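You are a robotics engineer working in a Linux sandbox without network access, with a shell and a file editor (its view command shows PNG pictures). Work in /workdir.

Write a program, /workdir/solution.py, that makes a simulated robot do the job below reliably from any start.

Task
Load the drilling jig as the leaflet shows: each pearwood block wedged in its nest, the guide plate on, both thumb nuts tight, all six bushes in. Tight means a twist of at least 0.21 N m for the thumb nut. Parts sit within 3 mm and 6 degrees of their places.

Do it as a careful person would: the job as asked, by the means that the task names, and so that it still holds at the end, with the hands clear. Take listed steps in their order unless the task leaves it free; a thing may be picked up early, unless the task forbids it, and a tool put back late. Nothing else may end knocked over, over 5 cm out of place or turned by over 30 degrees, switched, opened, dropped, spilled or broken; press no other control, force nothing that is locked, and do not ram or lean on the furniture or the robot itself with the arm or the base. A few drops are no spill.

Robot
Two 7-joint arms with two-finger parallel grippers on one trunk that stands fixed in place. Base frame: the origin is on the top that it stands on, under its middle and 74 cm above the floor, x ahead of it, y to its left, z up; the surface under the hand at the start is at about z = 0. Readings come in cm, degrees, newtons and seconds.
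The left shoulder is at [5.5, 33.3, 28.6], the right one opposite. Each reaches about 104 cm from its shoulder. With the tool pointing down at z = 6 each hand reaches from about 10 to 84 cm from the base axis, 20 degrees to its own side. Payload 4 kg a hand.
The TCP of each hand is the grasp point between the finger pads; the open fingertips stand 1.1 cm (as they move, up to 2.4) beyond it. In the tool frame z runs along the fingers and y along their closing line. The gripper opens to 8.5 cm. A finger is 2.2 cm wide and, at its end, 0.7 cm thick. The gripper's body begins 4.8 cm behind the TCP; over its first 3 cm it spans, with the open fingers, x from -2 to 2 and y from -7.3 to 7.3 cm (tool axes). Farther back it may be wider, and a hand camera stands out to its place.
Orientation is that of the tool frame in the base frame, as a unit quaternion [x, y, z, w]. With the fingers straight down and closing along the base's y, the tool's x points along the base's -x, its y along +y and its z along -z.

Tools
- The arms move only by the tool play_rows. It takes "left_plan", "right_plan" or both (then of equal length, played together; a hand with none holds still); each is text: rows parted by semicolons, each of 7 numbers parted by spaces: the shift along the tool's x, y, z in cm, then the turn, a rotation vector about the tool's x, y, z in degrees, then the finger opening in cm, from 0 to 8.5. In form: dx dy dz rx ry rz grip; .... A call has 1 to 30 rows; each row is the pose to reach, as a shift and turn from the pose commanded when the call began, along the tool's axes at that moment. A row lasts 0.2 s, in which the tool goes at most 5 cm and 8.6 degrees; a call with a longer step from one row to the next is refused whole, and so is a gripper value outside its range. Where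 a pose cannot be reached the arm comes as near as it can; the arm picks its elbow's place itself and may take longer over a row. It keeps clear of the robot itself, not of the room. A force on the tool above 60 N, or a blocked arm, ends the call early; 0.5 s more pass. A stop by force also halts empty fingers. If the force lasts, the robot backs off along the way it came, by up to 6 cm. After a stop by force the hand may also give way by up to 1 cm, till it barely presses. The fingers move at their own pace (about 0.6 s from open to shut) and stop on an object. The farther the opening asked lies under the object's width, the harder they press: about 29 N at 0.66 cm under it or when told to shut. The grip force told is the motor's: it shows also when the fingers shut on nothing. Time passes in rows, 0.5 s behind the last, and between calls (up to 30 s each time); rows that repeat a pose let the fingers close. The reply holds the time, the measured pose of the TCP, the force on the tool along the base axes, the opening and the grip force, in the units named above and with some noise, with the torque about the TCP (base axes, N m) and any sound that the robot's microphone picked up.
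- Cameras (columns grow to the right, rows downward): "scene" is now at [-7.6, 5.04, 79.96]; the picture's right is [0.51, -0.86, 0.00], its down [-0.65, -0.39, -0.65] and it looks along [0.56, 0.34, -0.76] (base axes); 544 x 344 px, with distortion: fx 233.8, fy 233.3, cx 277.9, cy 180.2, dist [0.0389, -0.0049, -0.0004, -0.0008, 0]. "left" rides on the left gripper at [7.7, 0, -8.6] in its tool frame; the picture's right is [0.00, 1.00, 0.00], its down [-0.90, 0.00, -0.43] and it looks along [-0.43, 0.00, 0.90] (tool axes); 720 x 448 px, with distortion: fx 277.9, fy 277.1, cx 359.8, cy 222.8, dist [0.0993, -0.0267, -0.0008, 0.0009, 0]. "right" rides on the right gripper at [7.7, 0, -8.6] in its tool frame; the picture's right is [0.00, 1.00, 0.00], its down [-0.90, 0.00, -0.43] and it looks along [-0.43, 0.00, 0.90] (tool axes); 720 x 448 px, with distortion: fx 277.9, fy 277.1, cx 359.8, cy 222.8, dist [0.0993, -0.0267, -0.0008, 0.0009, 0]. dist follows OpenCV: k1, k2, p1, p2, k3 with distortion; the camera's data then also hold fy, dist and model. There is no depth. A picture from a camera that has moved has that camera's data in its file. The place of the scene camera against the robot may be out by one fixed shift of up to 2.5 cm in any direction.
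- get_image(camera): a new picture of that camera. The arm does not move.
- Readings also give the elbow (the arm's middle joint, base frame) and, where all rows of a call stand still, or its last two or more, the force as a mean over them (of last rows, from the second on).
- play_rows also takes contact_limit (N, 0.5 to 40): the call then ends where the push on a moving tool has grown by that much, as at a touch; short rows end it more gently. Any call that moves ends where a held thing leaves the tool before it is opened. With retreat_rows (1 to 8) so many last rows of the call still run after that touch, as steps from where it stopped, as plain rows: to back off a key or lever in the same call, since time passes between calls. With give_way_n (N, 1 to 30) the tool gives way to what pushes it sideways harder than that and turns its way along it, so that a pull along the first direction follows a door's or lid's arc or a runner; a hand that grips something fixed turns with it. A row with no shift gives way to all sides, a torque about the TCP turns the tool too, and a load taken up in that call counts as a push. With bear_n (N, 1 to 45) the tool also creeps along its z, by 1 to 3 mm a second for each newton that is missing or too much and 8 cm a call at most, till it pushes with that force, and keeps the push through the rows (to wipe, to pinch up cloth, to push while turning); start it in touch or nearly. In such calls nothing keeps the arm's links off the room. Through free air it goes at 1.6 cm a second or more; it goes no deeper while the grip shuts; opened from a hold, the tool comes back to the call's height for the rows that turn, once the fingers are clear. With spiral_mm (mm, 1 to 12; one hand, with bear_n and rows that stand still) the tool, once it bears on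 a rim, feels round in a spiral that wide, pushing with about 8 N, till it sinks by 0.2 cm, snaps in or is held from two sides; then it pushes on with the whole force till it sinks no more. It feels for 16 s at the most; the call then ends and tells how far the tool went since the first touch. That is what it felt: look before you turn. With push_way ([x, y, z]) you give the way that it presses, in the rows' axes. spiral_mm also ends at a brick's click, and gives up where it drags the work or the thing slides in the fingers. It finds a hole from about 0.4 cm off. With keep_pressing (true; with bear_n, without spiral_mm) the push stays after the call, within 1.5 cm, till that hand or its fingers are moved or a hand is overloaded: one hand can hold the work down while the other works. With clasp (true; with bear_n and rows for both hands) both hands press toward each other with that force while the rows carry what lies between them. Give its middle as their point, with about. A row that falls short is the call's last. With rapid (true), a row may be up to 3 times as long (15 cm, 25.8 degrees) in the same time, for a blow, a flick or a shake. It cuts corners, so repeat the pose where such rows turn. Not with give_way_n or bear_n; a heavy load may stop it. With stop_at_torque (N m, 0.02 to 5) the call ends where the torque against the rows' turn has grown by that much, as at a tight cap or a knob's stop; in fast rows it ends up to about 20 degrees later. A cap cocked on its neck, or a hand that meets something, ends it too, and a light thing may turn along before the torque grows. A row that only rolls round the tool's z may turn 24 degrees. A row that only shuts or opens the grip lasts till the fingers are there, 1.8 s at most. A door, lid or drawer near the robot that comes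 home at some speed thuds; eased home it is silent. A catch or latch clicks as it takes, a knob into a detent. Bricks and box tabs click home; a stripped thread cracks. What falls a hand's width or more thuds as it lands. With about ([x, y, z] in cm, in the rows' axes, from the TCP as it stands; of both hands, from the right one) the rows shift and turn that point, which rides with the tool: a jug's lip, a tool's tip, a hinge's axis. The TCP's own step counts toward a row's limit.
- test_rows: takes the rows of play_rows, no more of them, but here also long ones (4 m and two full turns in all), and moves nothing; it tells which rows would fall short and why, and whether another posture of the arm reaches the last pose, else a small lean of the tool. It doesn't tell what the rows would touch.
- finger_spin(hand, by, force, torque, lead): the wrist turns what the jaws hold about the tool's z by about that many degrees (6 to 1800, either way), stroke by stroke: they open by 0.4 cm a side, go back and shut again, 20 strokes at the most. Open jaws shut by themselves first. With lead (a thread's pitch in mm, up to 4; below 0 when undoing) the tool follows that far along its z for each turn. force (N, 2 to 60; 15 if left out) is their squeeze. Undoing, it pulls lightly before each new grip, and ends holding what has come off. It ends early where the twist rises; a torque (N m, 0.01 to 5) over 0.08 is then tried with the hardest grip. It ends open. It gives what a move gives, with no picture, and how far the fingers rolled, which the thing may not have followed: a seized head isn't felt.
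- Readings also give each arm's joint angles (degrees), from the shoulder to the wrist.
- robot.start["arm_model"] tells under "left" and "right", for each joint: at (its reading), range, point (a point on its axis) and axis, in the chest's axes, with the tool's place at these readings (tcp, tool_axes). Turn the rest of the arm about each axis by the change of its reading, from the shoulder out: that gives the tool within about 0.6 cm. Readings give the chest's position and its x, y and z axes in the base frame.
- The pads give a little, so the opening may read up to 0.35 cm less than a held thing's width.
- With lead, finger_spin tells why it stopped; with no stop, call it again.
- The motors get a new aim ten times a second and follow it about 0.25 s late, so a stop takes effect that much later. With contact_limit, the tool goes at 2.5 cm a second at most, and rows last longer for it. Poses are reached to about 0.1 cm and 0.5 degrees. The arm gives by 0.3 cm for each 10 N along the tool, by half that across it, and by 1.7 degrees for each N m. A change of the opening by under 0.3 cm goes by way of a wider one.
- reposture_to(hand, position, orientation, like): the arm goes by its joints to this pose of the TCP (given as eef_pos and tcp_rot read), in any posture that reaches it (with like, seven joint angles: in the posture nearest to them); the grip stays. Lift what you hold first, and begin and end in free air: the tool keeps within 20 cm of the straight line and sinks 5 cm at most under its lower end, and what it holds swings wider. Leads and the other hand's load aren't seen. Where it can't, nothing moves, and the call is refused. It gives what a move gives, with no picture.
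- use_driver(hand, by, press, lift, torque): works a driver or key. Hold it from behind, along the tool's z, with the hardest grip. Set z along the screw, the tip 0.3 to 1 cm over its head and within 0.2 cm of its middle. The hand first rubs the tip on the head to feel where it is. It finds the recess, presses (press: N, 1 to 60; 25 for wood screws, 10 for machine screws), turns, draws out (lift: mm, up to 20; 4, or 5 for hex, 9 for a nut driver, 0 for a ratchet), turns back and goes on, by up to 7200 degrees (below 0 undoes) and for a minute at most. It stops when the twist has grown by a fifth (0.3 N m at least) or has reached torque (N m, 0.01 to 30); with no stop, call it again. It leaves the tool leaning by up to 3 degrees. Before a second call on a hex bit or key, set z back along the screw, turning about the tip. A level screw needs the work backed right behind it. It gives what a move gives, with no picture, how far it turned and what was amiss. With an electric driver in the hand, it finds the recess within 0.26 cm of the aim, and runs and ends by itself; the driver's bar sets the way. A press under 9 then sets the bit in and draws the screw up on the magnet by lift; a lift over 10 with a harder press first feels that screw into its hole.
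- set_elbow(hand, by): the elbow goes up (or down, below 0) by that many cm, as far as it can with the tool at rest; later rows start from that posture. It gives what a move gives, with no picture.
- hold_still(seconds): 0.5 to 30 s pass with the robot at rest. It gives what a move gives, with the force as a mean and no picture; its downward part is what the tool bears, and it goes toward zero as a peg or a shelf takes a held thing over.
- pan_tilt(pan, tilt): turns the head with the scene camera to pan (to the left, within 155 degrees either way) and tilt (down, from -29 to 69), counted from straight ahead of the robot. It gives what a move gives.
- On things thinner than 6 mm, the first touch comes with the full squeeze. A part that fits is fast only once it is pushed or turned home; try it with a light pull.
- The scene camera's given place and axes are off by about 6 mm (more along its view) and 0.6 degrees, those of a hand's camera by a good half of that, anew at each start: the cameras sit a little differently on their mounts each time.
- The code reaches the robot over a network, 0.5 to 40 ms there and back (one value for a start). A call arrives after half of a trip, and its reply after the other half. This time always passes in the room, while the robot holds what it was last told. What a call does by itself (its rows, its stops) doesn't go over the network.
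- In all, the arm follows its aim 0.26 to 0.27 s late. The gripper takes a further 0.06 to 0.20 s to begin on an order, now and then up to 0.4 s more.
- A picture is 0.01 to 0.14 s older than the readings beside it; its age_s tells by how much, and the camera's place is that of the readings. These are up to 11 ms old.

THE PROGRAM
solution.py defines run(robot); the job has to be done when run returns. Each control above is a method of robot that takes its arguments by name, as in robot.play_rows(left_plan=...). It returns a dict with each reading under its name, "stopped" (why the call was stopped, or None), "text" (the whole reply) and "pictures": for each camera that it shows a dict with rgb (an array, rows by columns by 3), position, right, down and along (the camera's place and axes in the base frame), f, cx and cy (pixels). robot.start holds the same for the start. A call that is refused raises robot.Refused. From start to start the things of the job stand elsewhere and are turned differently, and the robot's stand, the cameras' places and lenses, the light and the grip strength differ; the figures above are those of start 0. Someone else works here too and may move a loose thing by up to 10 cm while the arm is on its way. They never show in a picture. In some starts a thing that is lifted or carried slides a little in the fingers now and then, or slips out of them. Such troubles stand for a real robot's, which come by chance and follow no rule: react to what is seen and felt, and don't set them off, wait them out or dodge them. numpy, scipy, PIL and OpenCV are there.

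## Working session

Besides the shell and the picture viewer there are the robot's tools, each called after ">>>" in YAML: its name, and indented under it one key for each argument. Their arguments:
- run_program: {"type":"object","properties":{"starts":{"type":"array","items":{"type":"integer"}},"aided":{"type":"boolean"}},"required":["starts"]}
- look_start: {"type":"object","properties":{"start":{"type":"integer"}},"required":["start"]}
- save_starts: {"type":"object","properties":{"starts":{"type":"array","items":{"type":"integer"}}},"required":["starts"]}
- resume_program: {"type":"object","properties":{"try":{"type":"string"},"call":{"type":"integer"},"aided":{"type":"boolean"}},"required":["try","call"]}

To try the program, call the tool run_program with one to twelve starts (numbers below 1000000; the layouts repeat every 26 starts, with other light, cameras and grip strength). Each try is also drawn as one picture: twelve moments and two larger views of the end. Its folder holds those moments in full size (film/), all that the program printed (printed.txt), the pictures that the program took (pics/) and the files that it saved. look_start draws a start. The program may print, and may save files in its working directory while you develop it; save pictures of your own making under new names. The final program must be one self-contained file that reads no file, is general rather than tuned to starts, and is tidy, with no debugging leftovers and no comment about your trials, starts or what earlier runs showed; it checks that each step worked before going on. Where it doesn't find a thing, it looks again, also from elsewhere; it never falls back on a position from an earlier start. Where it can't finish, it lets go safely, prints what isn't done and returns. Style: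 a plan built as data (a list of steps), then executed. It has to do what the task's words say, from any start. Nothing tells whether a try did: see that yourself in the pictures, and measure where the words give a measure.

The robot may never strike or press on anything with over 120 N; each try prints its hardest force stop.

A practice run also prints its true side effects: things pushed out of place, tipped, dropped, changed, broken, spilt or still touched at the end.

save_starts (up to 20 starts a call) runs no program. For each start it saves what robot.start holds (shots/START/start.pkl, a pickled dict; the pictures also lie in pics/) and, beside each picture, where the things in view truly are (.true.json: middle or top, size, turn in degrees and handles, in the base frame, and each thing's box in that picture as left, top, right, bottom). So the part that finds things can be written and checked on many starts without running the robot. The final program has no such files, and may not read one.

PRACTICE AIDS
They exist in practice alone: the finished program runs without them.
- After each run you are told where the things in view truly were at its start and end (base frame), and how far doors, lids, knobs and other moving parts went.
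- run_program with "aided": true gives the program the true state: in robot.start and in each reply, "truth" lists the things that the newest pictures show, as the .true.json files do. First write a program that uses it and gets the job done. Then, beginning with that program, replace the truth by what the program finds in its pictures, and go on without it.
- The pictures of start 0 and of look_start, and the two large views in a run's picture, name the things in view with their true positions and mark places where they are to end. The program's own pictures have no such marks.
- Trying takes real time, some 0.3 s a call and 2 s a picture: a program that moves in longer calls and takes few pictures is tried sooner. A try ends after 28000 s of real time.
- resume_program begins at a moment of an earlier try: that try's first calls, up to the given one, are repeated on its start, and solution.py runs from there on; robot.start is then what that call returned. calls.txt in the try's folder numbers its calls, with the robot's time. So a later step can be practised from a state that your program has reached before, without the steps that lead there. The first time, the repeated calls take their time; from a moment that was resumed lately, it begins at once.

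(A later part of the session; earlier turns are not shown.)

View /workdir/v/a.png

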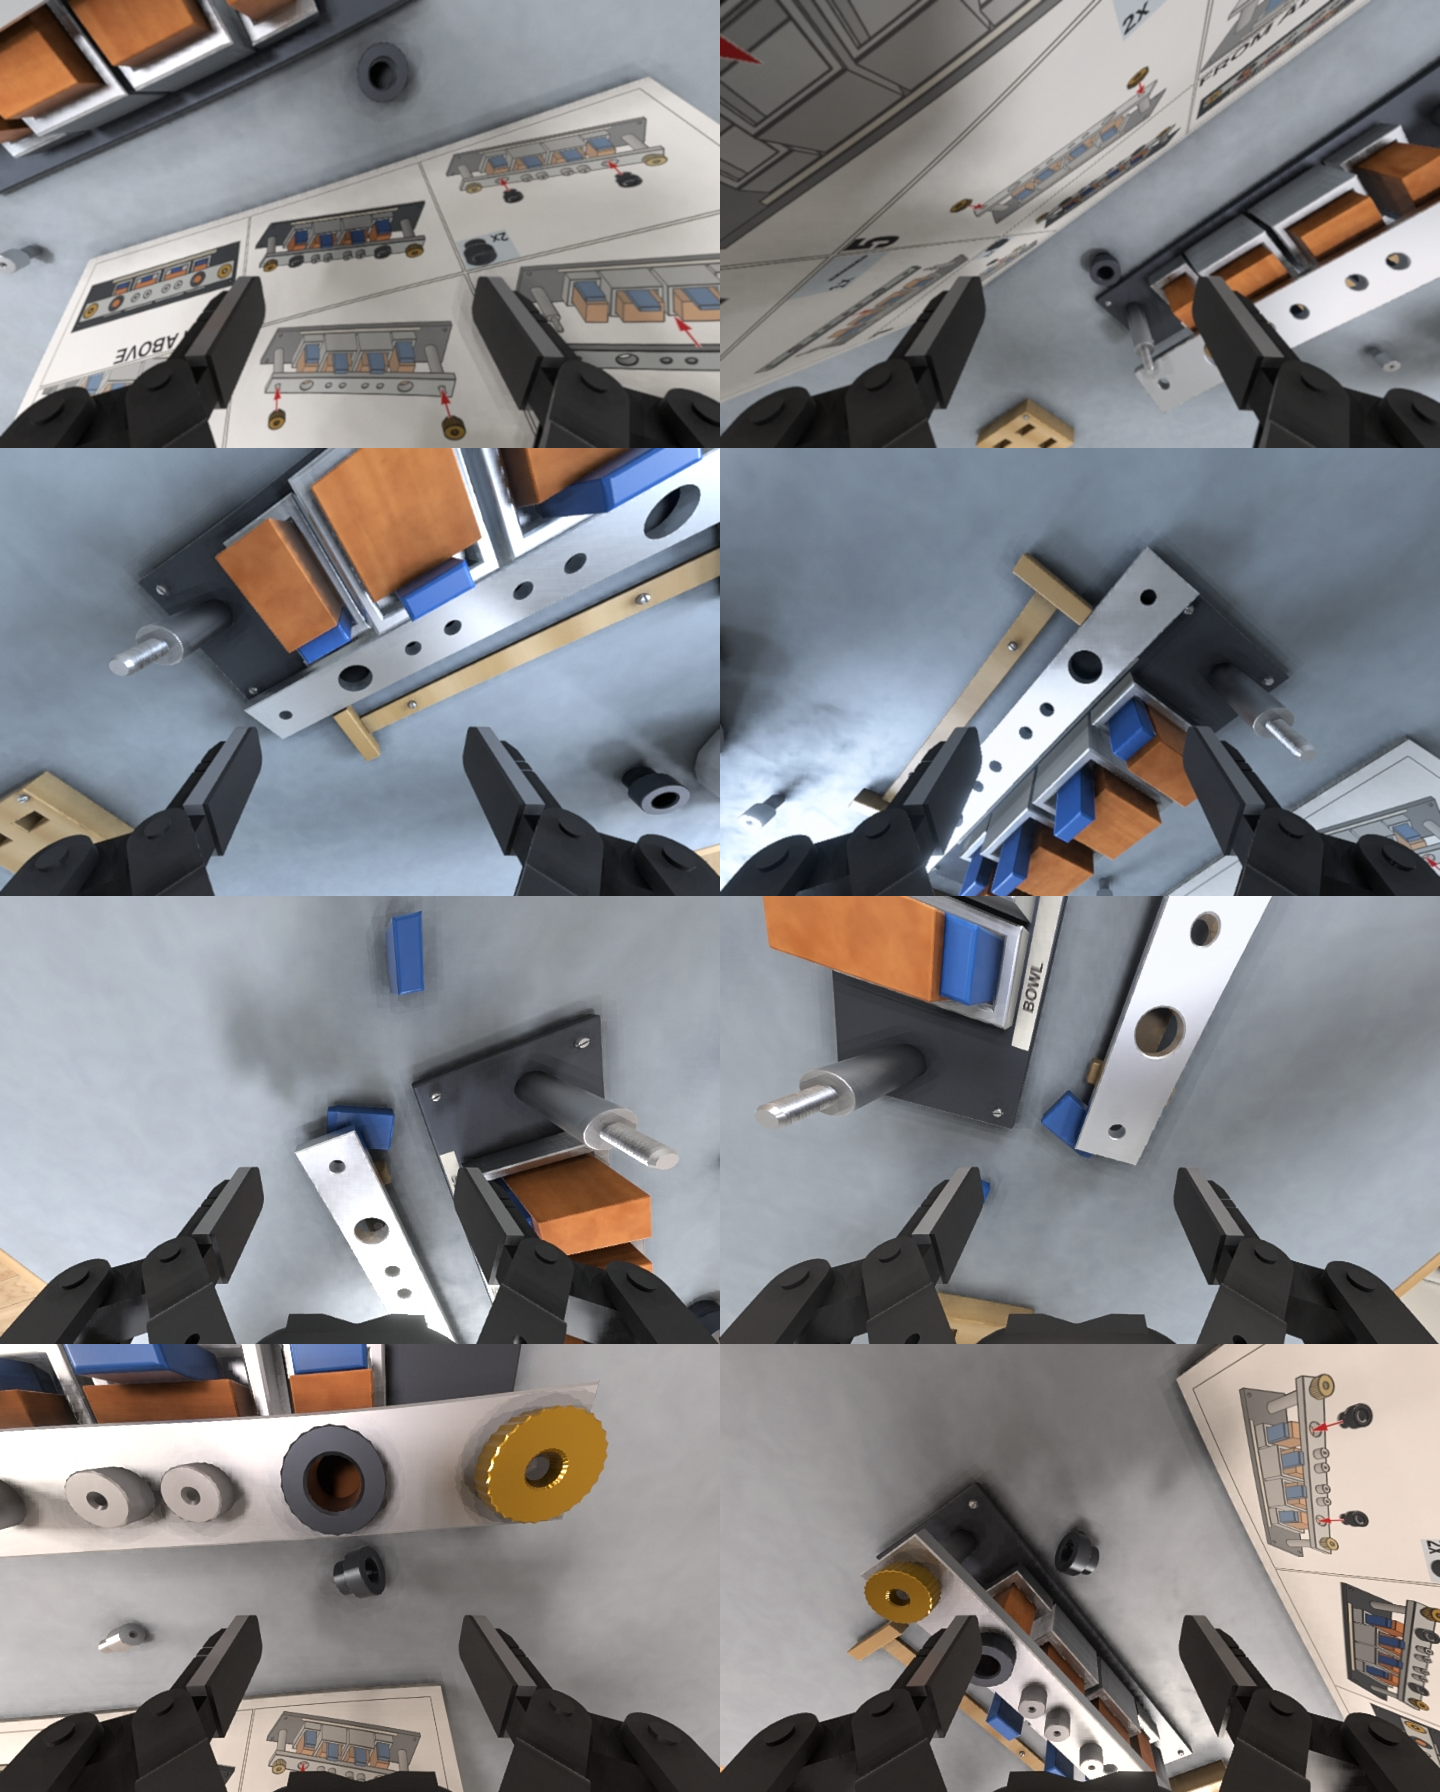

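```bash
cd /workdir; wc -l src/*.py; cat mk.sh; cat src/a_geom.py src/b_models.py
```

```text
  203 src/a_geom.py
  181 src/b_models.py
  179 src/c_fit.py
  273 src/d_find.py
  173 src/e_arm.py
  172 src/f_bench.py
  155 src/g_grasp.py
  280 src/h_hand.py
  349 src/i_job.py
 1965 total
cd /workdir; cat src/[a-z]_*.py ${1-patch.py} > solution.py; python3 -c "import solution"
import itertools
from dataclasses import dataclass
from functools import cached_property, lru_cache

import cv2
import numpy as np
from scipy import fft, ndimage
from scipy.spatial.transform import Rotation

# ---------------------------------------------------------------- geometry

EX, EY, EZ = np.eye(3)


def unit(v):
    return v / np.maximum(np.linalg.norm(v, axis=-1, keepdims=True), 1e-9)


def turn(axis, degrees):
    return cv2.Rodrigues(unit(np.asarray(axis, float)) * np.radians(degrees))[0]


def rotvec(R):
    return Rotation.from_matrix(R).as_rotvec(degrees=True)


def pose(R=np.eye(3), t=(0, 0, 0)):
    T = np.eye(4)
    T[:3, :3], T[:3, 3] = R, t
    return T


def inverse(T):
    return pose(T[:3, :3].T, -T[:3, :3].T @ T[:3, 3])


def carry(T, points):
    return np.asarray(points, float) @ T[:3, :3].T + T[:3, 3]


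def shifted(T, by):
    return pose(T[:3, :3], T[:3, 3] + by)


def raised(T, by):
    return shifted(T, by * EZ)


def nudged(T, step):
    """T shifted by step[:3] and turned about its own origin by step[3:] (radians)."""
    return pose(cv2.Rodrigues(np.array(step[3:6]))[0] @ T[:3, :3], T[:3, 3] + step[:3])


def angle(a, b):
    return np.degrees(np.arccos(np.clip(unit(a) @ unit(b), -1, 1)))


def bearing(v):
    return np.degrees(np.arctan2(v[1], v[0]))


def apart(A, B):
    """The distance and the angle between two poses."""
    return np.linalg.norm(A[:3, 3] - B[:3, 3]), np.linalg.norm(rotvec(A[:3, :3].T @ B[:3, :3]))


def wrap(degrees, period=360):
    return (degrees + period / 2) % period - period / 2


def swing(a, b):
    """The smallest turn that takes direction a to direction b."""
    axis = np.cross(a, b)
    if np.linalg.norm(axis) < 1e-9:
        axis = np.cross(a, EX if abs(a[0]) < 0.9 else EY)
    return turn(axis, angle(a, b))


def rectangle(x0, x1, y0, y1, z):
    return np.array([(x0, y0, z), (x1, y0, z), (x1, y1, z), (x0, y1, z)], float)


class Shape:
    """A solid made of boxes and upright cylinders, with the edges that a camera sees on it."""

    def __init__(self, spacing=0.3):
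        self.spacing = spacing
        self.boxes, self.rods = np.zeros((0, 6)), np.zeros((0, 5))
        self.points, self.tangents = np.zeros((0, 3)), np.zeros((0, 3))
        self.skin = np.zeros((0, 3))

    def add_edge(self, points, tangents):
        self.points = np.vstack([self.points, points])
        self.tangents = np.vstack([self.tangents, tangents])

    def line(self, a, b):
        n = max(1, round(np.linalg.norm(b - a) / self.spacing))
        self.add_edge(a + np.outer((np.arange(n) + 0.5) / n, b - a), np.tile(unit(b - a), (n, 1)))

    def loft(self, *loops):
        """Edges round each loop of corners, and from each loop to the next."""
        for loop in loops:
            for a, b in zip(loop, np.roll(loop, 1, axis=0)):
                self.line(a, b)
        for lower, upper in zip(loops, loops[1:]):
            for a, b in zip(lower, upper):
                self.line(a, b)

    def ring(self, x, y, z, radius):
        n = max(8, round(2 * np.pi * radius / self.spacing))
        a = np.arange(n) * 2 * np.pi / n
        self.add_edge(np.c_[x + radius * np.cos(a), y + radius * np.sin(a), np.full(n, z)],
                      np.c_[-np.sin(a), np.cos(a), np.zeros(n)])

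    def box(self, x0, x1, y0, y1, z0, z1, edges=True):
        low, high = np.sort([(x0, y0, z0), (x1, y1, z1)], axis=0)
        self.boxes = np.vstack([self.boxes, np.r_[(low + high) / 2, (high - low) / 2]])
        if edges:
            self.loft(rectangle(x0, x1, y0, y1, z0), rectangle(x0, x1, y0, y1, z1))

    def rod(self, x, y, radius, z0, z1, rims=(True, True)):
        self.rods = np.vstack([self.rods, (x, y, (z0 + z1) / 2, radius, (z1 - z0) / 2)])
        for z, shown in zip((z0, z1), rims):
            if shown:
                self.ring(x, y, z, radius)

    def finish(self, gap=0.35):
        """Covers the surface with points, for clearance checks."""
        def steps(half):
            return np.linspace(-half, half, int(2 * half / gap) + 2)
        skin = []
        for box in self.boxes:
            grid = np.stack(np.meshgrid(*map(steps, box[3:])), -1).reshape(-1, 3)
            skin.append(box[:3] + grid[(np.abs(grid) > box[3:] - 1e-6).any(axis=1)])
        for x, y, z, radius, half in self.rods:
            for r in np.linspace(radius, 0, int(radius / gap) + 2):
                a, h = np.meshgrid(np.linspace(0, 2 * np.pi, int(7 * r / gap) + 4, endpoint=False),
                                   steps(half) if r == radius else (-half, half))
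                skin.append(np.c_[x + r * np.cos(a.ravel()), y + r * np.sin(a.ravel()), z + h.ravel()])
        self.skin = np.vstack(skin)
        self.radius = np.linalg.norm(self.skin, axis=1).max()
        return self

    @cached_property
    def corners(self):
        """For each box and cylinder, points whose hull it is."""
        cube = np.array(list(itertools.product((-1, 1), repeat=3)))
        drum = np.array([turn(EZ, yaw)[:, 0] + (0, 0, z) for yaw in range(0, 360, 20) for z in (-1, 1)])
        return ([box[:3] + cube * box[3:] for box in self.boxes]
                + [rod[:3] + drum * rod[[3, 3, 4]] for rod in self.rods])

    def depth(self, R):
        """How far the solid reaches below its origin when it is turned by R."""
        return -(self.skin @ R[2]).min()

    def outline(self, eye):
        """Edge points and their tangents, with the cylinders' limbs as seen from eye."""
        points, tangents = [self.points], [self.tangents]
        for x, y, z, radius, half in self.rods:
            away = np.hypot(eye[0] - x, eye[1] - y)
            if away > radius:
                n = max(1, round(2 * half / self.spacing))
                heights = z + half * ((2 * np.arange(n) + 1) / n - 1)
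                for side in (-1, 1):
                    a = np.arctan2(eye[1] - y, eye[0] - x) + side * np.arccos(radius / away)
                    points.append(np.c_[np.full(n, x + radius * np.cos(a)), np.full(n, y + radius * np.sin(a)), heights])
                    tangents.append(np.tile(EZ, (n, 1)))
        return np.vstack(points), np.vstack(tangents)

    def hides(self, points, eye, grow):
        """Which of the points the solid, grown by so much, hides from eye."""
        ray = eye - points
        ray = np.where(np.abs(ray) < 1e-9, 1e-9, ray)[:, None]
        hidden = np.zeros(len(points), bool)
        if len(self.boxes):
            middle = (self.boxes[:, :3] - points[:, None]) / ray
            half = (self.boxes[:, 3:] + grow) / np.abs(ray)
            hidden |= (np.maximum((middle - half).max(2), 0) < np.minimum((middle + half).min(2), 1)).any(1)
        if len(self.rods):
            to = self.rods[:, :3] - points[:, None]
            length = (ray[..., :2] ** 2).sum(2)
            middle = (to[..., :2] * ray[..., :2]).sum(2) / length
            square = middle ** 2 - ((to[..., :2] ** 2).sum(2) - (self.rods[:, 3] + grow) ** 2) / length
            half = np.sqrt(np.maximum(square, 0))
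            level, rise = to[..., 2] / ray[..., 2], (self.rods[:, 4] + grow) / np.abs(ray[..., 2])
            enter = np.maximum(np.maximum(middle - half, level - rise), 0)
            hidden |= (enter < np.minimum(np.minimum(middle + half, level + rise), 1)).any(1)
        return hidden

    def distance(self, points):
        """Signed distance of each point from the solid."""
        def gap(q):
            return np.sqrt((np.maximum(q, 0) ** 2).sum(2)) + np.minimum(q.max(2), 0)
        best = np.full(len(points), np.inf)
        if len(self.boxes):
            best = gap(np.abs(points[:, None] - self.boxes[:, :3]) - self.boxes[:, 3:]).min(1)
        if len(self.rods):
            to = points[:, None] - self.rods[:, :3]
            q = np.stack([np.hypot(to[..., 0], to[..., 1]), np.abs(to[..., 2])], 2) - self.rods[:, 3:]
            best = np.minimum(best, gap(q).min(1))
        return best


# ---------------------------------------------------------------- the kit and the hand (cm)

# The jig's frame lies on the bench midway between the studs; x points away from the label.
STUD_Y, SHOULDER_Z, STUD_TOP = 14.0, 6.05, 8.1
POCKET_X = (-3.98, 1.57)
NESTS = ((8.5, 1.35, 1.2), (3.2, 2.3, 3.1), (-3.2, 2.3, 3.1), (-8.5, 1.35, 1.2))    # y, half width, floor
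NEST_DEPTH, BLOCK_TOP = 1.2, 5.7
NUT_LEAD = 1.25    # mm
SMALL_HOLES, LARGE_HOLES = (4.45, 1.95, -1.95, -4.45), (8.5, -8.5)


def jig_shape():
    s = Shape(0.5)
    s.box(-5.9, 3.4, -16.5, 16.5, 0, 0.8, edges=False)
    s.loft(rectangle(-5.9, 3.4, -16.5, 16.5, 0.8))
    x0, x1 = POCKET_X
    for y, half, floor in NESTS:
        outer, rim = (-4.72, 2.33, y - half - 0.68, y + half + 0.68), floor + NEST_DEPTH
        s.box(*outer, 0.7, floor, edges=False)
        s.box(outer[0], x0, *outer[2:], 0.7, rim, edges=False)
        s.box(x1, outer[1], *outer[2:], 0.7, rim, edges=False)
        s.box(*outer[:3], y - half, 0.7, rim, edges=False)
        s.box(*outer[:2], y + half, outer[3], 0.7, rim, edges=False)
        s.loft(rectangle(*outer, 0.8), rectangle(*outer, rim))
        s.loft(rectangle(x0, x1, y - half, y + half, rim))
    for y in (STUD_Y, -STUD_Y):
        s.rod(0, y, 0.9, 0.8, SHOULDER_Z, rims=(False, True))
        s.rod(0, y, 0.4, SHOULDER_Z, STUD_TOP, rims=(False, False))
    return s.finish()


def plate_shape():
    s = Shape(0.3)
    s.box(-1.9, 1.9, -15.8, 15.8, -0.5, 0.5)
    for holes, radius in ((SMALL_HOLES, 0.53), (LARGE_HOLES, 1.13), ((STUD_Y, -STUD_Y), 0.48)):
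        for y in holes:
            s.ring(0, y, 0.5, radius)
    return s.finish()


def board_shape(length, width, height, pegs=()):
    s = Shape(0.4)
    s.box(-length / 2, length / 2, -width / 2, width / 2, 0, height, edges=False)
    s.loft(rectangle(-length / 2, length / 2, -width / 2, width / 2, height))
    for x, y in pegs:
        s.rod(x, y, 0.8, height, height + 0.45, rims=(False, False))
        s.rod(x, y, 0.35, height, height + 1.4, rims=(False, False))
    return s.finish()


def stand_shape():
    """The plate's rest, about the middle of the plate that lies on it."""
    s = Shape()
    s.box(-0.8, 0.8, -11, 11, -1.7, -1.2, edges=False)
    for y in (-11, 11):
        s.box(-2.7, 2.7, y - 0.7, y + 0.7, -1.7, -0.5, edges=False)
    return s.finish()


def leaflet_shape():
    """An easel about the middle of its front edge; x points to its back."""
    s = Shape(0.8)
    for z in np.arange(0, 26.5, 1.5):
        s.box((z + 1.5) * 0.57, z * 0.57 + 2.5, -20.8, 20.8, z, z + 1.5, edges=False)
    s.box(0.3, 19.3, -20.8, 20.8, 0, 0.1, edges=False)
    s.line(np.array([0, -21, 0.1]), np.array([0, 21, 0.1]))
    for y in (-21, 21):
        s.line(np.array([0, y, 0.1]), np.array([19.3, y, 0.1]))
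        s.line(np.array([0, y, 0.1]), np.array([15.1, y, 26.5]))
    return s.finish(0.5)


def headed_shape(head, head_height, shank, shank_height, bore):
    """A bush or a nut about its middle, with z toward the head."""
    s = Shape(0.2)
    top = (head_height + shank_height) / 2
    s.rod(0, 0, head, top - head_height, top)
    s.rod(0, 0, shank, -top, top - head_height, rims=(True, False))
    s.ring(0, 0, top, bore)
    s.ring(0, 0, -top, bore)
    return s.finish()


def block_shape():
    s = Shape(0.3)
    s.box(-2.25, 2.25, -2.25, 2.25, -1.3, 1.3)
    return s.finish()


def wedge_shape():
    """The wedge about its middle: x across its thickness, z toward its head."""
    s = Shape(0.2)
    s.box(-0.5, 0.5, -1.2, 1.2, -1.5, 2.0, edges=False)
    s.box(-0.3, 0.3, -1.2, 1.2, -2.0, -1.4, edges=False)
    s.loft(rectangle(-0.3, 0.3, -1.2, 1.2, -2.0), rectangle(-0.5, 0.5, -1.2, 1.2, -1.5),
           rectangle(-0.5, 0.5, -1.2, 1.2, 2.0))
    return s.finish()


def foot_shape():
    s = Shape()
    s.rod(0, 0, 5.4, 0, 8, rims=(False, False))
    return s.finish(1.0)


SHAPES = {
    'jig': jig_shape(), 'plate': plate_shape(), 'block': block_shape(), 'wedge': wedge_shape(),
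    'small bush': headed_shape(0.8, 1.2, 0.5, 1.0, 0.25),
    'large bush': headed_shape(1.5, 1.2, 1.1, 1.0, 0.9),
    'nut': headed_shape(1.4, 1.0, 0.9, 0.5, 0.45),
    'nut board': board_shape(19, 10, 1.8, pegs=((7.1, 2.5), (7.1, -2.5))),
    'slot board': board_shape(8.8, 8.2, 1.8), 'stand': stand_shape(), 'leaflet': leaflet_shape(), 'foot': foot_shape(),
}
KIT = {'block': 4, 'wedge': 4, 'nut': 2, 'large bush': 2, 'small bush': 4}
ROUND = {'nut': 0.5, 'small bush': 1.0, 'large bush': 1.0}    # with the length that may sit in a hole

AXES = [sign * axis for axis in (EZ, EX, EY) for sign in (1, -1)]
ROUND_RESTS = [EZ, -EZ] + [turn(EZ, yaw)[:, 0] for yaw in range(0, 360, 5)]
RESTS = {'block': AXES, 'wedge': AXES, 'plate': AXES[:2],    # which of a part's directions may point up at rest
         'nut': ROUND_RESTS, 'small bush': ROUND_RESTS, 'large bush': ROUND_RESTS}


def fingertip(opening):
    """How far the fingertips stand beyond the TCP."""
    return np.sqrt(5.71 ** 2 - (opening / 2 - 0.5) ** 2) - 3.28


def hand_shape(opening, with_camera=True):
    s = Shape()
    tip, gap = fingertip(opening), opening / 2
    for side in (-1, 1):
        for half, y0, y1, z0, z1 in ((1.1, gap, gap + 0.7, tip - 3.8, tip),
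                                     (0.8, gap + 0.7, gap + 1.3, tip - 3.8, tip - 0.55),
                                     (1.4, gap, gap + 1.9, tip - 4.4, tip - 3.7),
                                     (1.5, gap, gap + 3.3, tip - 5.6, tip - 4.3),
                                     (1.9, max(gap - 2.6, 0), max(gap + 3.3, 4.8), -7, tip - 5.6),
                                     (1.9, 0, max(gap + 3.3, 6.5), -9.4, -4.9)):
            s.box(-half, half, side * y0, side * y1, z0, z1, edges=False)
    if with_camera:
        s.box(-5.4, 3.8, -3.8, 3.8, -14, -8.4, edges=False)
        s.box(3.8, 10.1, -1.5, 1.5, -14, -8.4, edges=False)
        s.box(-4.7, 8.5, -4.7, 4.7, -32, -13, edges=False)
    return s


@lru_cache(maxsize=None)
def hand_skin(opening):
    """Points on the hand, in the tool's frame: the farther from the fingertips, the coarser and the farther out."""
    skins = []
    for box in hand_shape(opening).boxes:
        back = fingertip(opening) - box[2] - box[5]
        piece = Shape()
        piece.boxes = (box + np.r_[0, 0, 0, 1, 1, 1] * 0.04 * max(back - 1, 0))[None]
        skins.append(piece.finish(0.3 + 0.1 * back).skin)
    return np.vstack(skins)


MOUNT = pose(turn(EY, -25.5) @ turn(EZ, 90), (7.7, 0, -8.68))    # the camera in the tool's frame


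class Thing:
    def __init__(self, kind, T, shape=None):
        self.kind, self.T, self.shape = kind, T, shape or SHAPES[kind]
        self.score, self.seen = 0.0, 0    # how well, and at how many edge points, the pictures bear it out
        self.tries, self.place, self.tight, self.harmless_at = 0, None, False, None

    @property
    def at(self):
        return self.T[:3, 3]

    def skin(self):
        return carry(self.T, self.shape.skin)

    def distance(self, points):
        return self.shape.distance(carry(inverse(self.T), points))

    def hides(self, points, eye, grow):
        back = inverse(self.T)
        return self.shape.hides(carry(back, points), carry(back, eye), grow)
```

```bash
cd /workdir; cat src/c_fit.py src/d_find.py
```

```text
# ---------------------------------------------------------------- pictures and edge fitting

def sample(image, uv):
    """The image's values at an array of pixel positions."""
    flat = uv.reshape(-1, 2).astype(np.float32)
    n = len(flat)
    flat = np.pad(flat, ((0, -n % 512 if n else 512), (0, 0))).reshape(-1, 512, 2)
    values = cv2.remap(image, flat, None, cv2.INTER_LINEAR, borderMode=cv2.BORDER_REPLICATE)
    return values.reshape(-1, *image.shape[2:])[:n].reshape(uv.shape[:-1] + image.shape[2:])


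def gradients(rgb):
    """The edges' size (relative change per pixel) and twice the angle of their normal."""
    dx, dy = (cv2.Scharr(rgb, cv2.CV_32F, *order, scale=1 / 32) for order in ((1, 0), (0, 1)))
    a, b = (dx * dx - dy * dy).mean(2), (2 * dx * dy).mean(2)
    return np.hypot(a, b) ** 0.5 / (rgb.mean(2) + 75), np.arctan2(b, a)


class Camera:
    """What all pictures of the hand camera share: its place on the hand and the bench's colour in it."""

    def __init__(self):
        self.error = np.zeros(6)
        self.bench = np.full(3, 150.0)

    def mount(self):
        return MOUNT @ nudged(np.eye(4), self.error)


class View:
    def __init__(self, picture, opening, camera):
        self.camera = camera
        self.rgb = cv2.GaussianBlur(picture['rgb'].astype(np.float32), (0, 0), 0.6)
        u, _, vt = np.linalg.svd(np.array([picture['right'], picture['down'], picture['along']], float).T)
        self.tool = pose(u @ vt, picture['position']) @ inverse(MOUNT)
        self.focal = np.array([picture['f'], picture.get('fy', picture['f'])])
        self.centre = np.array([picture['cx'], picture['cy']])
        self.dist = np.array(picture.get('dist', np.zeros(5)), float)
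        self.size = np.array(self.rgb.shape[1::-1])
        self.hand = Thing('hand', self.tool, hand_shape(opening, with_camera=False))
        self.strengths = {}
        self.update()

    @cached_property
    def clear(self):
        """One where the hand does not cover the picture."""
        mask = np.zeros(self.rgb.shape[:2], np.uint8)
        mask[3:-3, 3:-3] = 1
        lattice = np.array(list(itertools.product((-1, 0, 1), repeat=3)))
        for box in self.hand.shape.boxes:
            uv = self.project(carry(self.tool, box[:3] + lattice * (box[3:] + 0.2)))
            cv2.fillConvexPoly(mask, cv2.convexHull(np.round(uv).astype(np.int32)), 0)
        return mask.astype(np.float32)

    def strength(self, shrink):
        """How near each pixel of the shrunk picture is to an edge, for eight directions of the edge's normal."""
        if shrink not in self.strengths:
            size, direction = gradients(cv2.resize(self.rgb, tuple(self.size // shrink), interpolation=cv2.INTER_AREA))
            size = size * (size > 0.75 * cv2.dilate(size, np.ones((2, 2))))
            distinct, maps = size ** 2 / (size ** 2 + 0.02 ** 2), []
            for k in range(8):
                match = (distinct * np.maximum(np.cos(direction - k * np.pi / 4), 0) ** 2).astype(np.float32)
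                maps.append(cv2.GaussianBlur(0.5 * match + 0.5 * cv2.dilate(match, np.ones((3, 3))), (0, 0), 0.6))
            self.strengths[shrink] = (255 * np.array(maps)).astype(np.uint8)
        return self.strengths[shrink]

    def update(self):
        self.T = self.tool @ self.camera.mount()
        self.eye = self.T[:3, 3]

    def project(self, points):
        """Pixel positions; points far outside the field of view land outside the picture."""
        q = (points - self.eye) @ self.T[:3, :3]
        depth = np.maximum(q[..., 2], 1e-3)
        x, y = q[..., 0] / depth, q[..., 1] / depth
        k1, k2, p1, p2, k3 = self.dist
        rr = np.minimum(x * x + y * y, 2.4)
        gain = 1 + rr * (k1 + rr * (k2 + rr * k3))
        xy = np.clip(x * y, -2, 2)
        u = x * gain + 2 * p1 * xy + p2 * (rr + 2 * np.minimum(x * x, 2.4))
        v = y * gain + 2 * p2 * xy + p1 * (rr + 2 * np.minimum(y * y, 2.4))
        return np.clip(np.stack([u, v], -1), -9, 9) * self.focal + self.centre

    def inside(self, uv, border=4):
        return ((uv > border) & (uv < self.size - 1 - border)).all(-1)

    def sees(self, points, things=(), in_hand=False):
        """Which points are in the picture and hidden neither by the hand nor by the things."""
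        uv = self.project(points)
        seen = self.inside(uv) if in_hand else sample(self.clear, uv) > 0.99
        for thing, grow in [(self.hand, -0.06)] * in_hand + [(t, -0.02) for t in things]:
            if seen.any():
                seen[seen] = ~thing.hides(points[seen], self.eye, grow)
        return seen

    def edges(self, thing, others=(), in_hand=False):
        """The thing's visible edge points and tangents, in its own frame."""
        points, tangents = thing.shape.outline(carry(inverse(thing.T), self.eye))
        placed = carry(thing.T, points)
        seen = self.sees(placed, [thing, *others], in_hand)
        seen &= np.abs((unit(placed - self.eye) * (tangents @ thing.T[:3, :3].T)).sum(1)) < 0.97
        return points[seen], tangents[seen]

    def normals(self, points, tangents):
        uv = self.project(points)
        along = unit(self.project(points + 0.02 * tangents) - uv)
        return uv, along[..., ::-1] * (-1, 1)

    def find_edges(self, uv, normal, window):
        """Looks along each normal for an edge: its offset in pixels and how distinct it is (0 to 1)."""
        offsets = np.arange(-window - 1.5, window + 1.51, 0.5)
        line = uv[:, None] + offsets[:, None] * normal[:, None]
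        along = normal[:, None, ::-1] * (-1, 1)
        strip = [sample(self.rgb, line + k * along) for k in (-1, 0, 1)]
        profile = sum(strip) / 3
        level = 1.5 + 0.02 * profile.mean(2)[:, 1:-1]
        across = np.sqrt(((profile[:, 2:] - profile[:, :-2]) ** 2).mean(2)) / level
        lengthwise = np.sqrt(((strip[2] - strip[0])[:, 1:-1] ** 2).mean(2)) / (2 * level)
        before, here, after = across[:, :-2], across[:, 1:-1], across[:, 2:]
        offsets = offsets[2:-2]
        clear = np.maximum(here - 1.2 * lengthwise[:, 1:-1], 0)
        merit = (here >= before) * (here > after) * np.sqrt(clear) * np.exp(-0.8 * (offsets / window) ** 2)
        pick = np.arange(len(uv)), merit.argmax(1)
        bend = np.minimum(before[pick] - 2 * here[pick] + after[pick], -1e-6)
        offset = offsets[pick[1]] + np.clip(0.25 * (before[pick] - after[pick]) / bend, -0.3, 0.3)
        return offset, (merit[pick] > 0) * clear[pick] ** 2 / (clear[pick] ** 2 + 1)


FREE = np.array([0.1, 0.1, 0.1, 1, 1, 1])          # weights that hold a pose to its first guess
FIXED = np.full(6, 1e9)
ON_BENCH = np.array([0.1, 0.1, 1e7, 1e9, 1e9, 1])
HELD = np.array([2e3, 2e3, 30, 1e4, 1e4, 1e4])
MOUNT_WEIGHT = np.array([10, 10, 10, 3e4, 3e4, 3e4])


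def fit(thing, views, others=(), windows=(5, 3, 2, 1.5), hold=FREE, in_hand=False, calibrate=False):
    """Moves the thing (and, to calibrate, the camera's mount) till its edges lie on the pictures' edges.

    Sets and returns the share of its visible edges that the pictures bear out."""
    moved = np.zeros(6)
    thing.score = thing.seen = 0
    for stage, window in enumerate(windows):
        if stage in (0, len(windows) // 2):
            edges = [view.edges(thing, others, in_hand) for view in views]
        matches = []
        for view, (points, tangents) in zip(views, edges):
            if len(points) > 3:
                uv, normal = view.normals(carry(thing.T, points), tangents @ thing.T[:3, :3].T)
                offset, weight = view.find_edges(uv, normal, window)
                matches.append((view, points, uv + offset[:, None] * normal, normal, weight))
        if not matches:
            return 0
        weight = np.concatenate([m[4] for m in matches])
        for _ in range(3):
            rows, misses = [], []
            for view, points, target, normal, _ in matches:
                placed = carry(thing.T, points)
                q = (placed - view.eye) @ view.T[:3, :3]
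                g = np.c_[normal, -(normal * q[:, :2]).sum(1) / q[:, 2]] * (view.focal[0] / q[:, 2:])
                gw = g @ view.T[:3, :3].T
                rows.append(np.c_[gw, np.cross(placed - thing.at, gw), -g, -np.cross(q, g)])
                misses.append(((target - view.project(placed)) * normal).sum(1))
            n = 12 if calibrate else 6
            J, miss = np.vstack(rows)[:, :n], np.concatenate(misses)
            w = weight / (1 + (miss / (0.35 * window)) ** 2)
            prior = np.r_[hold, MOUNT_WEIGHT][:n]
            offset = np.r_[moved, views[0].camera.error][:n]
            step = np.linalg.solve(J.T @ (J * w[:, None]) + np.diag(prior), J.T @ (w * miss) - prior * offset)
            thing.T = nudged(thing.T, step)
            moved += step[:6]
            if calibrate:
                views[0].camera.error += step[6:]
                for view in views:
                    view.update()
    thing.seen = len(miss)
    thing.score = float(np.mean(weight * np.exp(-0.5 * (miss / 0.8) ** 2)))
    return thing.score


# ---------------------------------------------------------------- finding things

# For each part: log(green/red), log(blue/green) and log brightness against the bench, and their spreads.
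COLOURS = {
    'block': ((-0.49, -0.53, -0.4), (0.11, 0.17, 0.9)),
    'wedge': ((0.40, 0.47, -0.6), (0.16, 0.15, 0.9)),
    'nut': ((-0.24, -0.88, -0.3), (0.16, 0.32, 0.9)),
    'large bush': ((0.04, 0.08, -1.0), (0.10, 0.11, 0.5)),
    'small bush': ((0.01, 0.02, -0.2), (0.10, 0.13, 0.9)),
}
OUTLINES = {'block': (1.2, 3.4), 'wedge': (0.4, 2.4), 'nut': (0.8, 1.8),
            'large bush': (1.0, 2.0), 'small bush': (0.6, 1.3)}    # how far from its middle a part's outline runs


def tints(rgb, camera):
    r, g, b = np.moveaxis(np.log((rgb + 4) / (camera.bench + 4).astype(np.float32)), -1, 0)
    return g - r, b - g, (r + g + b) / 3


def colour_match(kind, tint):
    return np.exp(-0.5 * sum(((value - middle) / spread) ** 2 for value, middle, spread in zip(tint, *COLOURS[kind])))


class Grid:
    """A rectangular patch of the bench, in square cells."""

    def __init__(self, low, high, cell):
        self.low, self.cell = np.array(low[:2], float), cell
        self.shape = tuple(np.ceil((np.array(high[:2]) - self.low) / cell).astype(int))

    def place(self, i, j, z):
        return np.stack(np.broadcast_arrays(self.low[0] + i * self.cell, self.low[1] + j * self.cell, z), -1)

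    def points(self, z):
        return self.place(*np.indices(self.shape), z)

    def index(self, points):
        ij = np.clip(np.rint((points[..., :2] - self.low) / self.cell), 0, np.array(self.shape) - 1).astype(int)
        return ij[..., 0], ij[..., 1]


class Overview:
    """Pictures laid flat over the bench, so that they can be compared at any height."""
    PLANE = 1.2

    def __init__(self, views, low, high, kinds):
        self.views, self.grid, self.kinds = views, Grid(low, high, 0.2), list(kinds)
        points = self.grid.points(self.PLANE)
        self.flats = [self.flatten(view, points) for view in views]

    def flatten(self, view, points):
        uv = view.project(points)
        rgb = sample(cv2.GaussianBlur(view.rgb, (0, 0), 0.7), uv)
        weight = cv2.erode(sample(view.clear, uv), np.ones((3, 3))) * (25 / np.linalg.norm(points - view.eye, axis=2)) ** 2
        size, direction = gradients(rgb)
        size = np.maximum(size - 0.6 * cv2.GaussianBlur(size, (0, 0), 3), 0)
        distinct = size ** 2 / (size ** 2 + 0.02 ** 2)
        tint = tints(rgb, view.camera)
        solid = (cv2.morphologyEx((distinct > 0.4).astype(np.uint8), cv2.MORPH_CLOSE, np.ones((4, 4))) > 0)
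        solid |= (np.hypot(*tint[:2]) > 0.2) | (tint[2] < -1.2)
        _, patch = cv2.connectedComponents((~solid).astype(np.uint8), connectivity=4)
        solid |= np.bincount(patch.ravel())[patch] * self.grid.cell ** 2 < 20
        layers = [np.ones_like(size), solid, distinct * np.cos(direction), distinct * np.sin(direction)]
        facing = [distinct * np.maximum(np.cos(direction - k * np.pi / 2), 0) for k in range(4)]
        for kind in self.kinds:
            near, far = np.array(OUTLINES[kind]) / self.grid.cell
            enclosed, n = 0, int(far) + 1
            for k in range(8):
                ray, way = np.zeros((2 * n + 1, 2 * n + 1), np.uint8), turn(EZ, 45 * k)[:2, 0]
                cv2.line(ray, *(tuple(np.rint(n + r * way).astype(int)) for r in (near, far)), 1)
                enclosed = enclosed + np.sqrt(cv2.dilate(facing[k % 4], ray, borderValue=0)) / 8
            colour = cv2.GaussianBlur(colour_match(kind, tint), (0, 0), 0.25 * (near + far) / 1.5)
            layers.append(colour * enclosed ** (4 if 'bush' in kind else 1))
        return (np.dstack(layers) * weight[..., None]).astype(np.float16)

    def at(self, z):
        """Averages over the pictures, at height z: not bench, edge direction (two layers), and a layer for each kind."""
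        total = 0
        for view, flat in zip(self.views, self.flats):
            scale = (view.eye[2] - self.PLANE) / max(view.eye[2] - z, 1)
            i, j = (1 - scale) * (view.eye[:2] - self.grid.low) / self.grid.cell
            total = total + cv2.warpAffine(flat.astype(np.float32), np.array([[scale, 0, j], [0, scale, i]]),
                                           flat.shape[1::-1], flags=cv2.INTER_LINEAR | cv2.WARP_INVERSE_MAP)
        return total[..., 1:] / (total[..., :1] + 0.03)

    def peaks(self, scores, count, apart):
        """The best cells of a stack of score maps that lie apart from each other, as (score, layer, i, j)."""
        best, found = scores.max(0), []
        for _ in range(count):
            i, j = np.unravel_index(best.argmax(), best.shape)
            found.append((best[i, j], scores[:, i, j].argmax(), i, j))
            cv2.circle(best, (int(j), int(i)), round(apart), -1, -1)
        return found

    def large_things(self, kind, count, z=0.0, turned=90):
        """Likely poses of a level thing, from the match of its level edges at each turn."""
        shape = SHAPES[kind]
        level = (np.abs(shape.tangents[:, 2]) < 0.01) & (shape.points[:, 2] >= 0)
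        points, tangents = shape.points[level], shape.tangents[level]
        heights = np.round(points[:, 2], 1)
        cell, rows, columns = 2 * self.grid.cell, self.grid.shape[0] // 2, self.grid.shape[1] // 2
        size = [fft.next_fast_len(n + int(shape.radius / cell)) for n in (rows, columns)]
        fields = {}
        for height in np.unique(heights):
            field = cv2.GaussianBlur(self.at(z + height)[..., 1:3], (0, 0), 1.2)[::2, ::2]
            fields[height] = fft.fft2(field[..., 0] + 1j * field[..., 1], size)
        yaws = np.arange(-turned, turned, min(60 / shape.radius ** 1.2, 10))
        scores = np.zeros((len(yaws), rows, columns), np.float32)
        for k, yaw in enumerate(yaws):
            R, product = turn(EZ, yaw), 0
            ij, along = np.rint(points @ R.T / cell).astype(int), tangents @ R.T
            for height, field in fields.items():
                pattern, m = np.zeros(size, np.complex64), heights == height
                np.add.at(pattern, (ij[m, 0], ij[m, 1]), (along[m, 0] - 1j * along[m, 1]) ** 2)
                product = product + field * fft.fft2(pattern).conj()
            scores[k] = fft.ifft2(product).real[:rows, :columns] / len(points)
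        return [Thing(kind, pose(turn(EZ, yaws[k]), self.grid.place(2 * i, 2 * j, z)))
                for _, k, i, j in self.peaks(scores, count, 1.5 / cell)]

    def spots(self, heights, count):
        """For each kind, the places where a part of that kind may have its middle."""
        layers = np.array([self.at(z)[..., 3:] for z in heights])
        return {kind: [(score, self.grid.place(i, j, heights[k]))
                       for score, k, i, j in self.peaks(layers[..., n], count, 0.8 * OUTLINES[kind][1] / self.grid.cell + 2)]
                for n, kind in enumerate(self.kinds)}


def attitudes(kind, resting):
    """The ways a part may be turned: those in which it rests on a level top, or else those in which it leans."""
    if kind == 'block':
        tilts = [(EX, 0, 90), (EX, 90, 180)] if resting else [(EX, 22, 360), (EX, 45, 360), (EX, 68, 360)]
    elif kind == 'wedge':
        tilts = ([(EY, 0, 180), (EY, 90, 360), (EX, 90, 360), (EY, 180, 180)] if resting else
                 [(axis, tilt, 360) for axis in (EX, EY) for tilt in (25, 60, 120, 155)])
    else:
        tilts = ([(EX, 0, 1), (EX, 90, 360), (EX, 180, 1)] if resting else
                 [(EX, tilt, 360) for tilt in (20, 42, 66, 114, 138, 160)])
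    step = (15 if resting else 20) if kind in ('block', 'wedge') else 30
    return [turn(EZ, yaw) @ turn(axis, tilt) for axis, tilt, period in tilts for yaw in range(0, period, step)]


def best_views(at, views, others, count=4):
    """The nearest pictures that show a place."""
    probes = at + np.array([(0.8, 0, 0.4), (-0.8, 0, 0.4), (0, 0.8, 0.4), (0, -0.8, 0.4)])
    shares = [view.sees(probes, others).mean() for view in views]
    order = np.argsort([np.linalg.norm(view.eye - at) / (share + 0.01) for view, share in zip(views, shares)])
    return [views[k] for k in order[:count] if shares[k] > 0.3]


def match(kind, at, turns, views, others, levels):
    """Tries each turn of a part at all places near `at`; returns the parts so placed, best first."""
    steps = np.arange(-1, 1.01, 0.2)
    places = at + np.stack(np.meshgrid(steps, steps, np.arange(-1.2, 1.21, 0.2)), -1).reshape(-1, 3)
    tables = []
    for view in views:
        shrink = 2 if np.linalg.norm(view.eye - at) < 19 else 1
        strength = view.strength(shrink)
        moves = np.rint((view.project(places) - view.project(at)) / shrink).astype(np.int32)
        moves, which = np.unique(moves[:, 1] * strength.shape[2] + moves[:, 0], return_inverse=True)
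        tables.append((view, shrink, strength, moves, which))
    parts = []
    for R in turns:
        part, total, count = Thing(kind, pose(R, at)), np.zeros(len(places)), 20
        for view, shrink, strength, moves, which in tables:
            points, tangents = view.edges(part, others)
            uv, normal = view.normals(carry(part.T, points[::2]), tangents[::2] @ R.T)
            u, v = np.rint((uv.T + 0.5) / shrink - 0.5).astype(np.int32)
            k = np.rint(np.arctan2(normal[:, 1], normal[:, 0]) * 8 / np.pi).astype(np.int32) % 8
            cells = (k * strength.shape[1] + v) * strength.shape[2] + u
            total += strength.take(moves[:, None] + cells, mode='clip').sum(1)[which] / 255
            count += len(cells)
        bottom = places[:, 2] - part.shape.depth(R)
        total *= (bottom > -0.3) * np.where(np.abs(bottom[:, None] - levels).min(1) < 0.21, 1, 0.8)
        part.T, part.score = pose(R, places[total.argmax()]), total.max() / count
        parts.append(part)
    return sorted(parts, key=lambda part: -part.score)


def colour_share(part, views, others):
    """How well the pictures show the part's colour where it is thought to be."""
    points = carry(part.T, 0.75 * part.shape.skin[::7])
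    values = [colour_match(part.kind, tints(sample(view.rgb, view.project(points[view.sees(points, others)])), view.camera))
              for view in views]
    return np.concatenate(values).sum() / (1 + sum(map(len, values)))


def in_the_way(at, views, things):
    """The things that may hide something near a place."""
    probes = at + np.array(list(itertools.product((-2, 0, 2), (-2, 0, 2), (-1, 1))), float)
    return [thing for thing in things if any(thing.hides(probes, view.eye, 0.8).any() for view in views)]


def weigh(part, views, others, hold=FREE):
    """Fits the part, and weighs the fit by its colour and by the amount of evidence."""
    fit(part, views, others, (3, 2, 1.5), hold)
    part.score *= colour_share(part, views, others) ** 0.4 * part.seen / (part.seen + 25)
    return part


def rate(part, views, others, hold=FREE):
    """Fits a loose part, and also weighs whether it could lie so."""
    skin = weigh(part, views, others, hold).skin()[::2]
    gaps = np.min([skin[:, 2]] + [thing.distance(skin) for thing in others], axis=0)
    in_hole = (part.kind in ROUND and part.T[2, 2] > 0.8) & (part.shape.skin[::2, 2] < -0.15) & (skin[:, 2] > 0)
    sunk = np.mean(~in_hole & (gaps < (-0.6 if part.kind == 'nut' else -0.25)))
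    afloat = np.clip(gaps[skin[:, 2] < skin[:, 2].min() + 0.4].min() - 0.2, 0, 0.6)
    part.score *= np.exp(-4 * sunk - 0.7 * afloat)
    return part


def levels_near(kind, at, things):
    """The heights on which a part near `at` may rest; a round one may sit in a hole."""
    levels = [0.0]
    for thing in things:
        skin = thing.skin()
        heights, counts = np.unique(skin[np.linalg.norm((skin - at)[:, :2], axis=1) < 1.3, 2].round(2), return_counts=True)
        levels += list(heights[counts > 14])
    return np.array(levels + [level - ROUND[kind] for level in levels if kind in ROUND and level > 1.2])


def identify(kind, at, views, things, thorough=False):
    """The pose of a part near `at` that suits the pictures best, or None if they do not show the place."""
    views = best_views(at, views, things)
    if not views:
        return None
    others = in_the_way(at, views, things)
    levels = levels_near(kind, at, others)
    guesses = match(kind, at, attitudes(kind, True), views, others, levels)[:3]
    if thorough:
        guesses += match(kind, at, attitudes(kind, False), views, others, levels)[:4]
    best = max((rate(part, views, others) for part in guesses), key=lambda part: part.score)
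    if thorough and kind != 'block':
        reverse = rate(Thing(kind, best.T @ pose(turn(EY, 180))), views, others)
        best = max(best, reverse, key=lambda part: part.score)
    return levelled(best, views, others, levels)


def refit(part, views, others):
    """The pose near the given one that suits the pictures best, also if the part is a little shifted or tipped."""
    steps = np.diag([0.35, 0.35, 0.35, 0.12, 0.12, 0])[:3 if part.kind == 'plate' else 5]
    fits = [Thing(part.kind, nudged(part.T, step)) for step in (np.zeros(6), *steps, *-steps)]
    for guess in fits:
        fit(guess, views, others, (3, 2, 1.5, 1.5))
    return max(fits, key=lambda guess: guess.score * (1.05 if guess is fits[0] else 1))


def held_pose(kind, held, view):
    """How a part lies between the fingers; it may have slid along the pads or turned about the closing line."""
    start, closing, fits = view.tool @ held, view.tool[:3, 1], []
    for slide, pitch in itertools.product((0, 0.3, 0.6, 0.9), (0, -8, 8, -18, 18)):
        part = Thing(kind, raised(pose(turn(closing, pitch) @ start[:3, :3], start[:3, 3]), -slide))
        score = fit(part, [view], (), (2.5, 2, 1.5), HELD, in_hand=True)
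        fits.append((score * (0.55 if pitch else 0.8 if slide else 1), inverse(view.tool) @ part.T))
    score, seen = max(fits, key=lambda entry: entry[0])
    shift, pitch = (seen - held)[:3, 3] * (1, 0, 1), rotvec(seen[:3, :3] @ held[:3, :3].T)[1]
    if score < 0.22 or (np.linalg.norm(shift) < 0.2 and abs(pitch) < 4):
        return held
    return pose(turn(EY, pitch * (abs(pitch) >= 4)) @ held[:3, :3], held[:3, 3] + shift)


def levelled(part, views, others, levels):
    """The part put flat on what it stands on, if it is nearly so and the pictures agree."""
    R = part.T[:3, :3]
    up = min(RESTS[part.kind], key=lambda up: angle(R @ up, EZ))
    if angle(R @ up, EZ) > 12:
        return part
    R = swing(R @ up, EZ) @ R
    heights = np.r_[levels + part.shape.depth(R), part.at[2]]
    z = heights[(np.abs(heights - part.at[2]) + np.r_[0 * levels, 0.25]).argmin()]
    flat = rate(Thing(part.kind, pose(R, (*part.at[:2], z))), views, others, hold=ON_BENCH)
    return flat if flat.score > 0.88 * part.score else part
```

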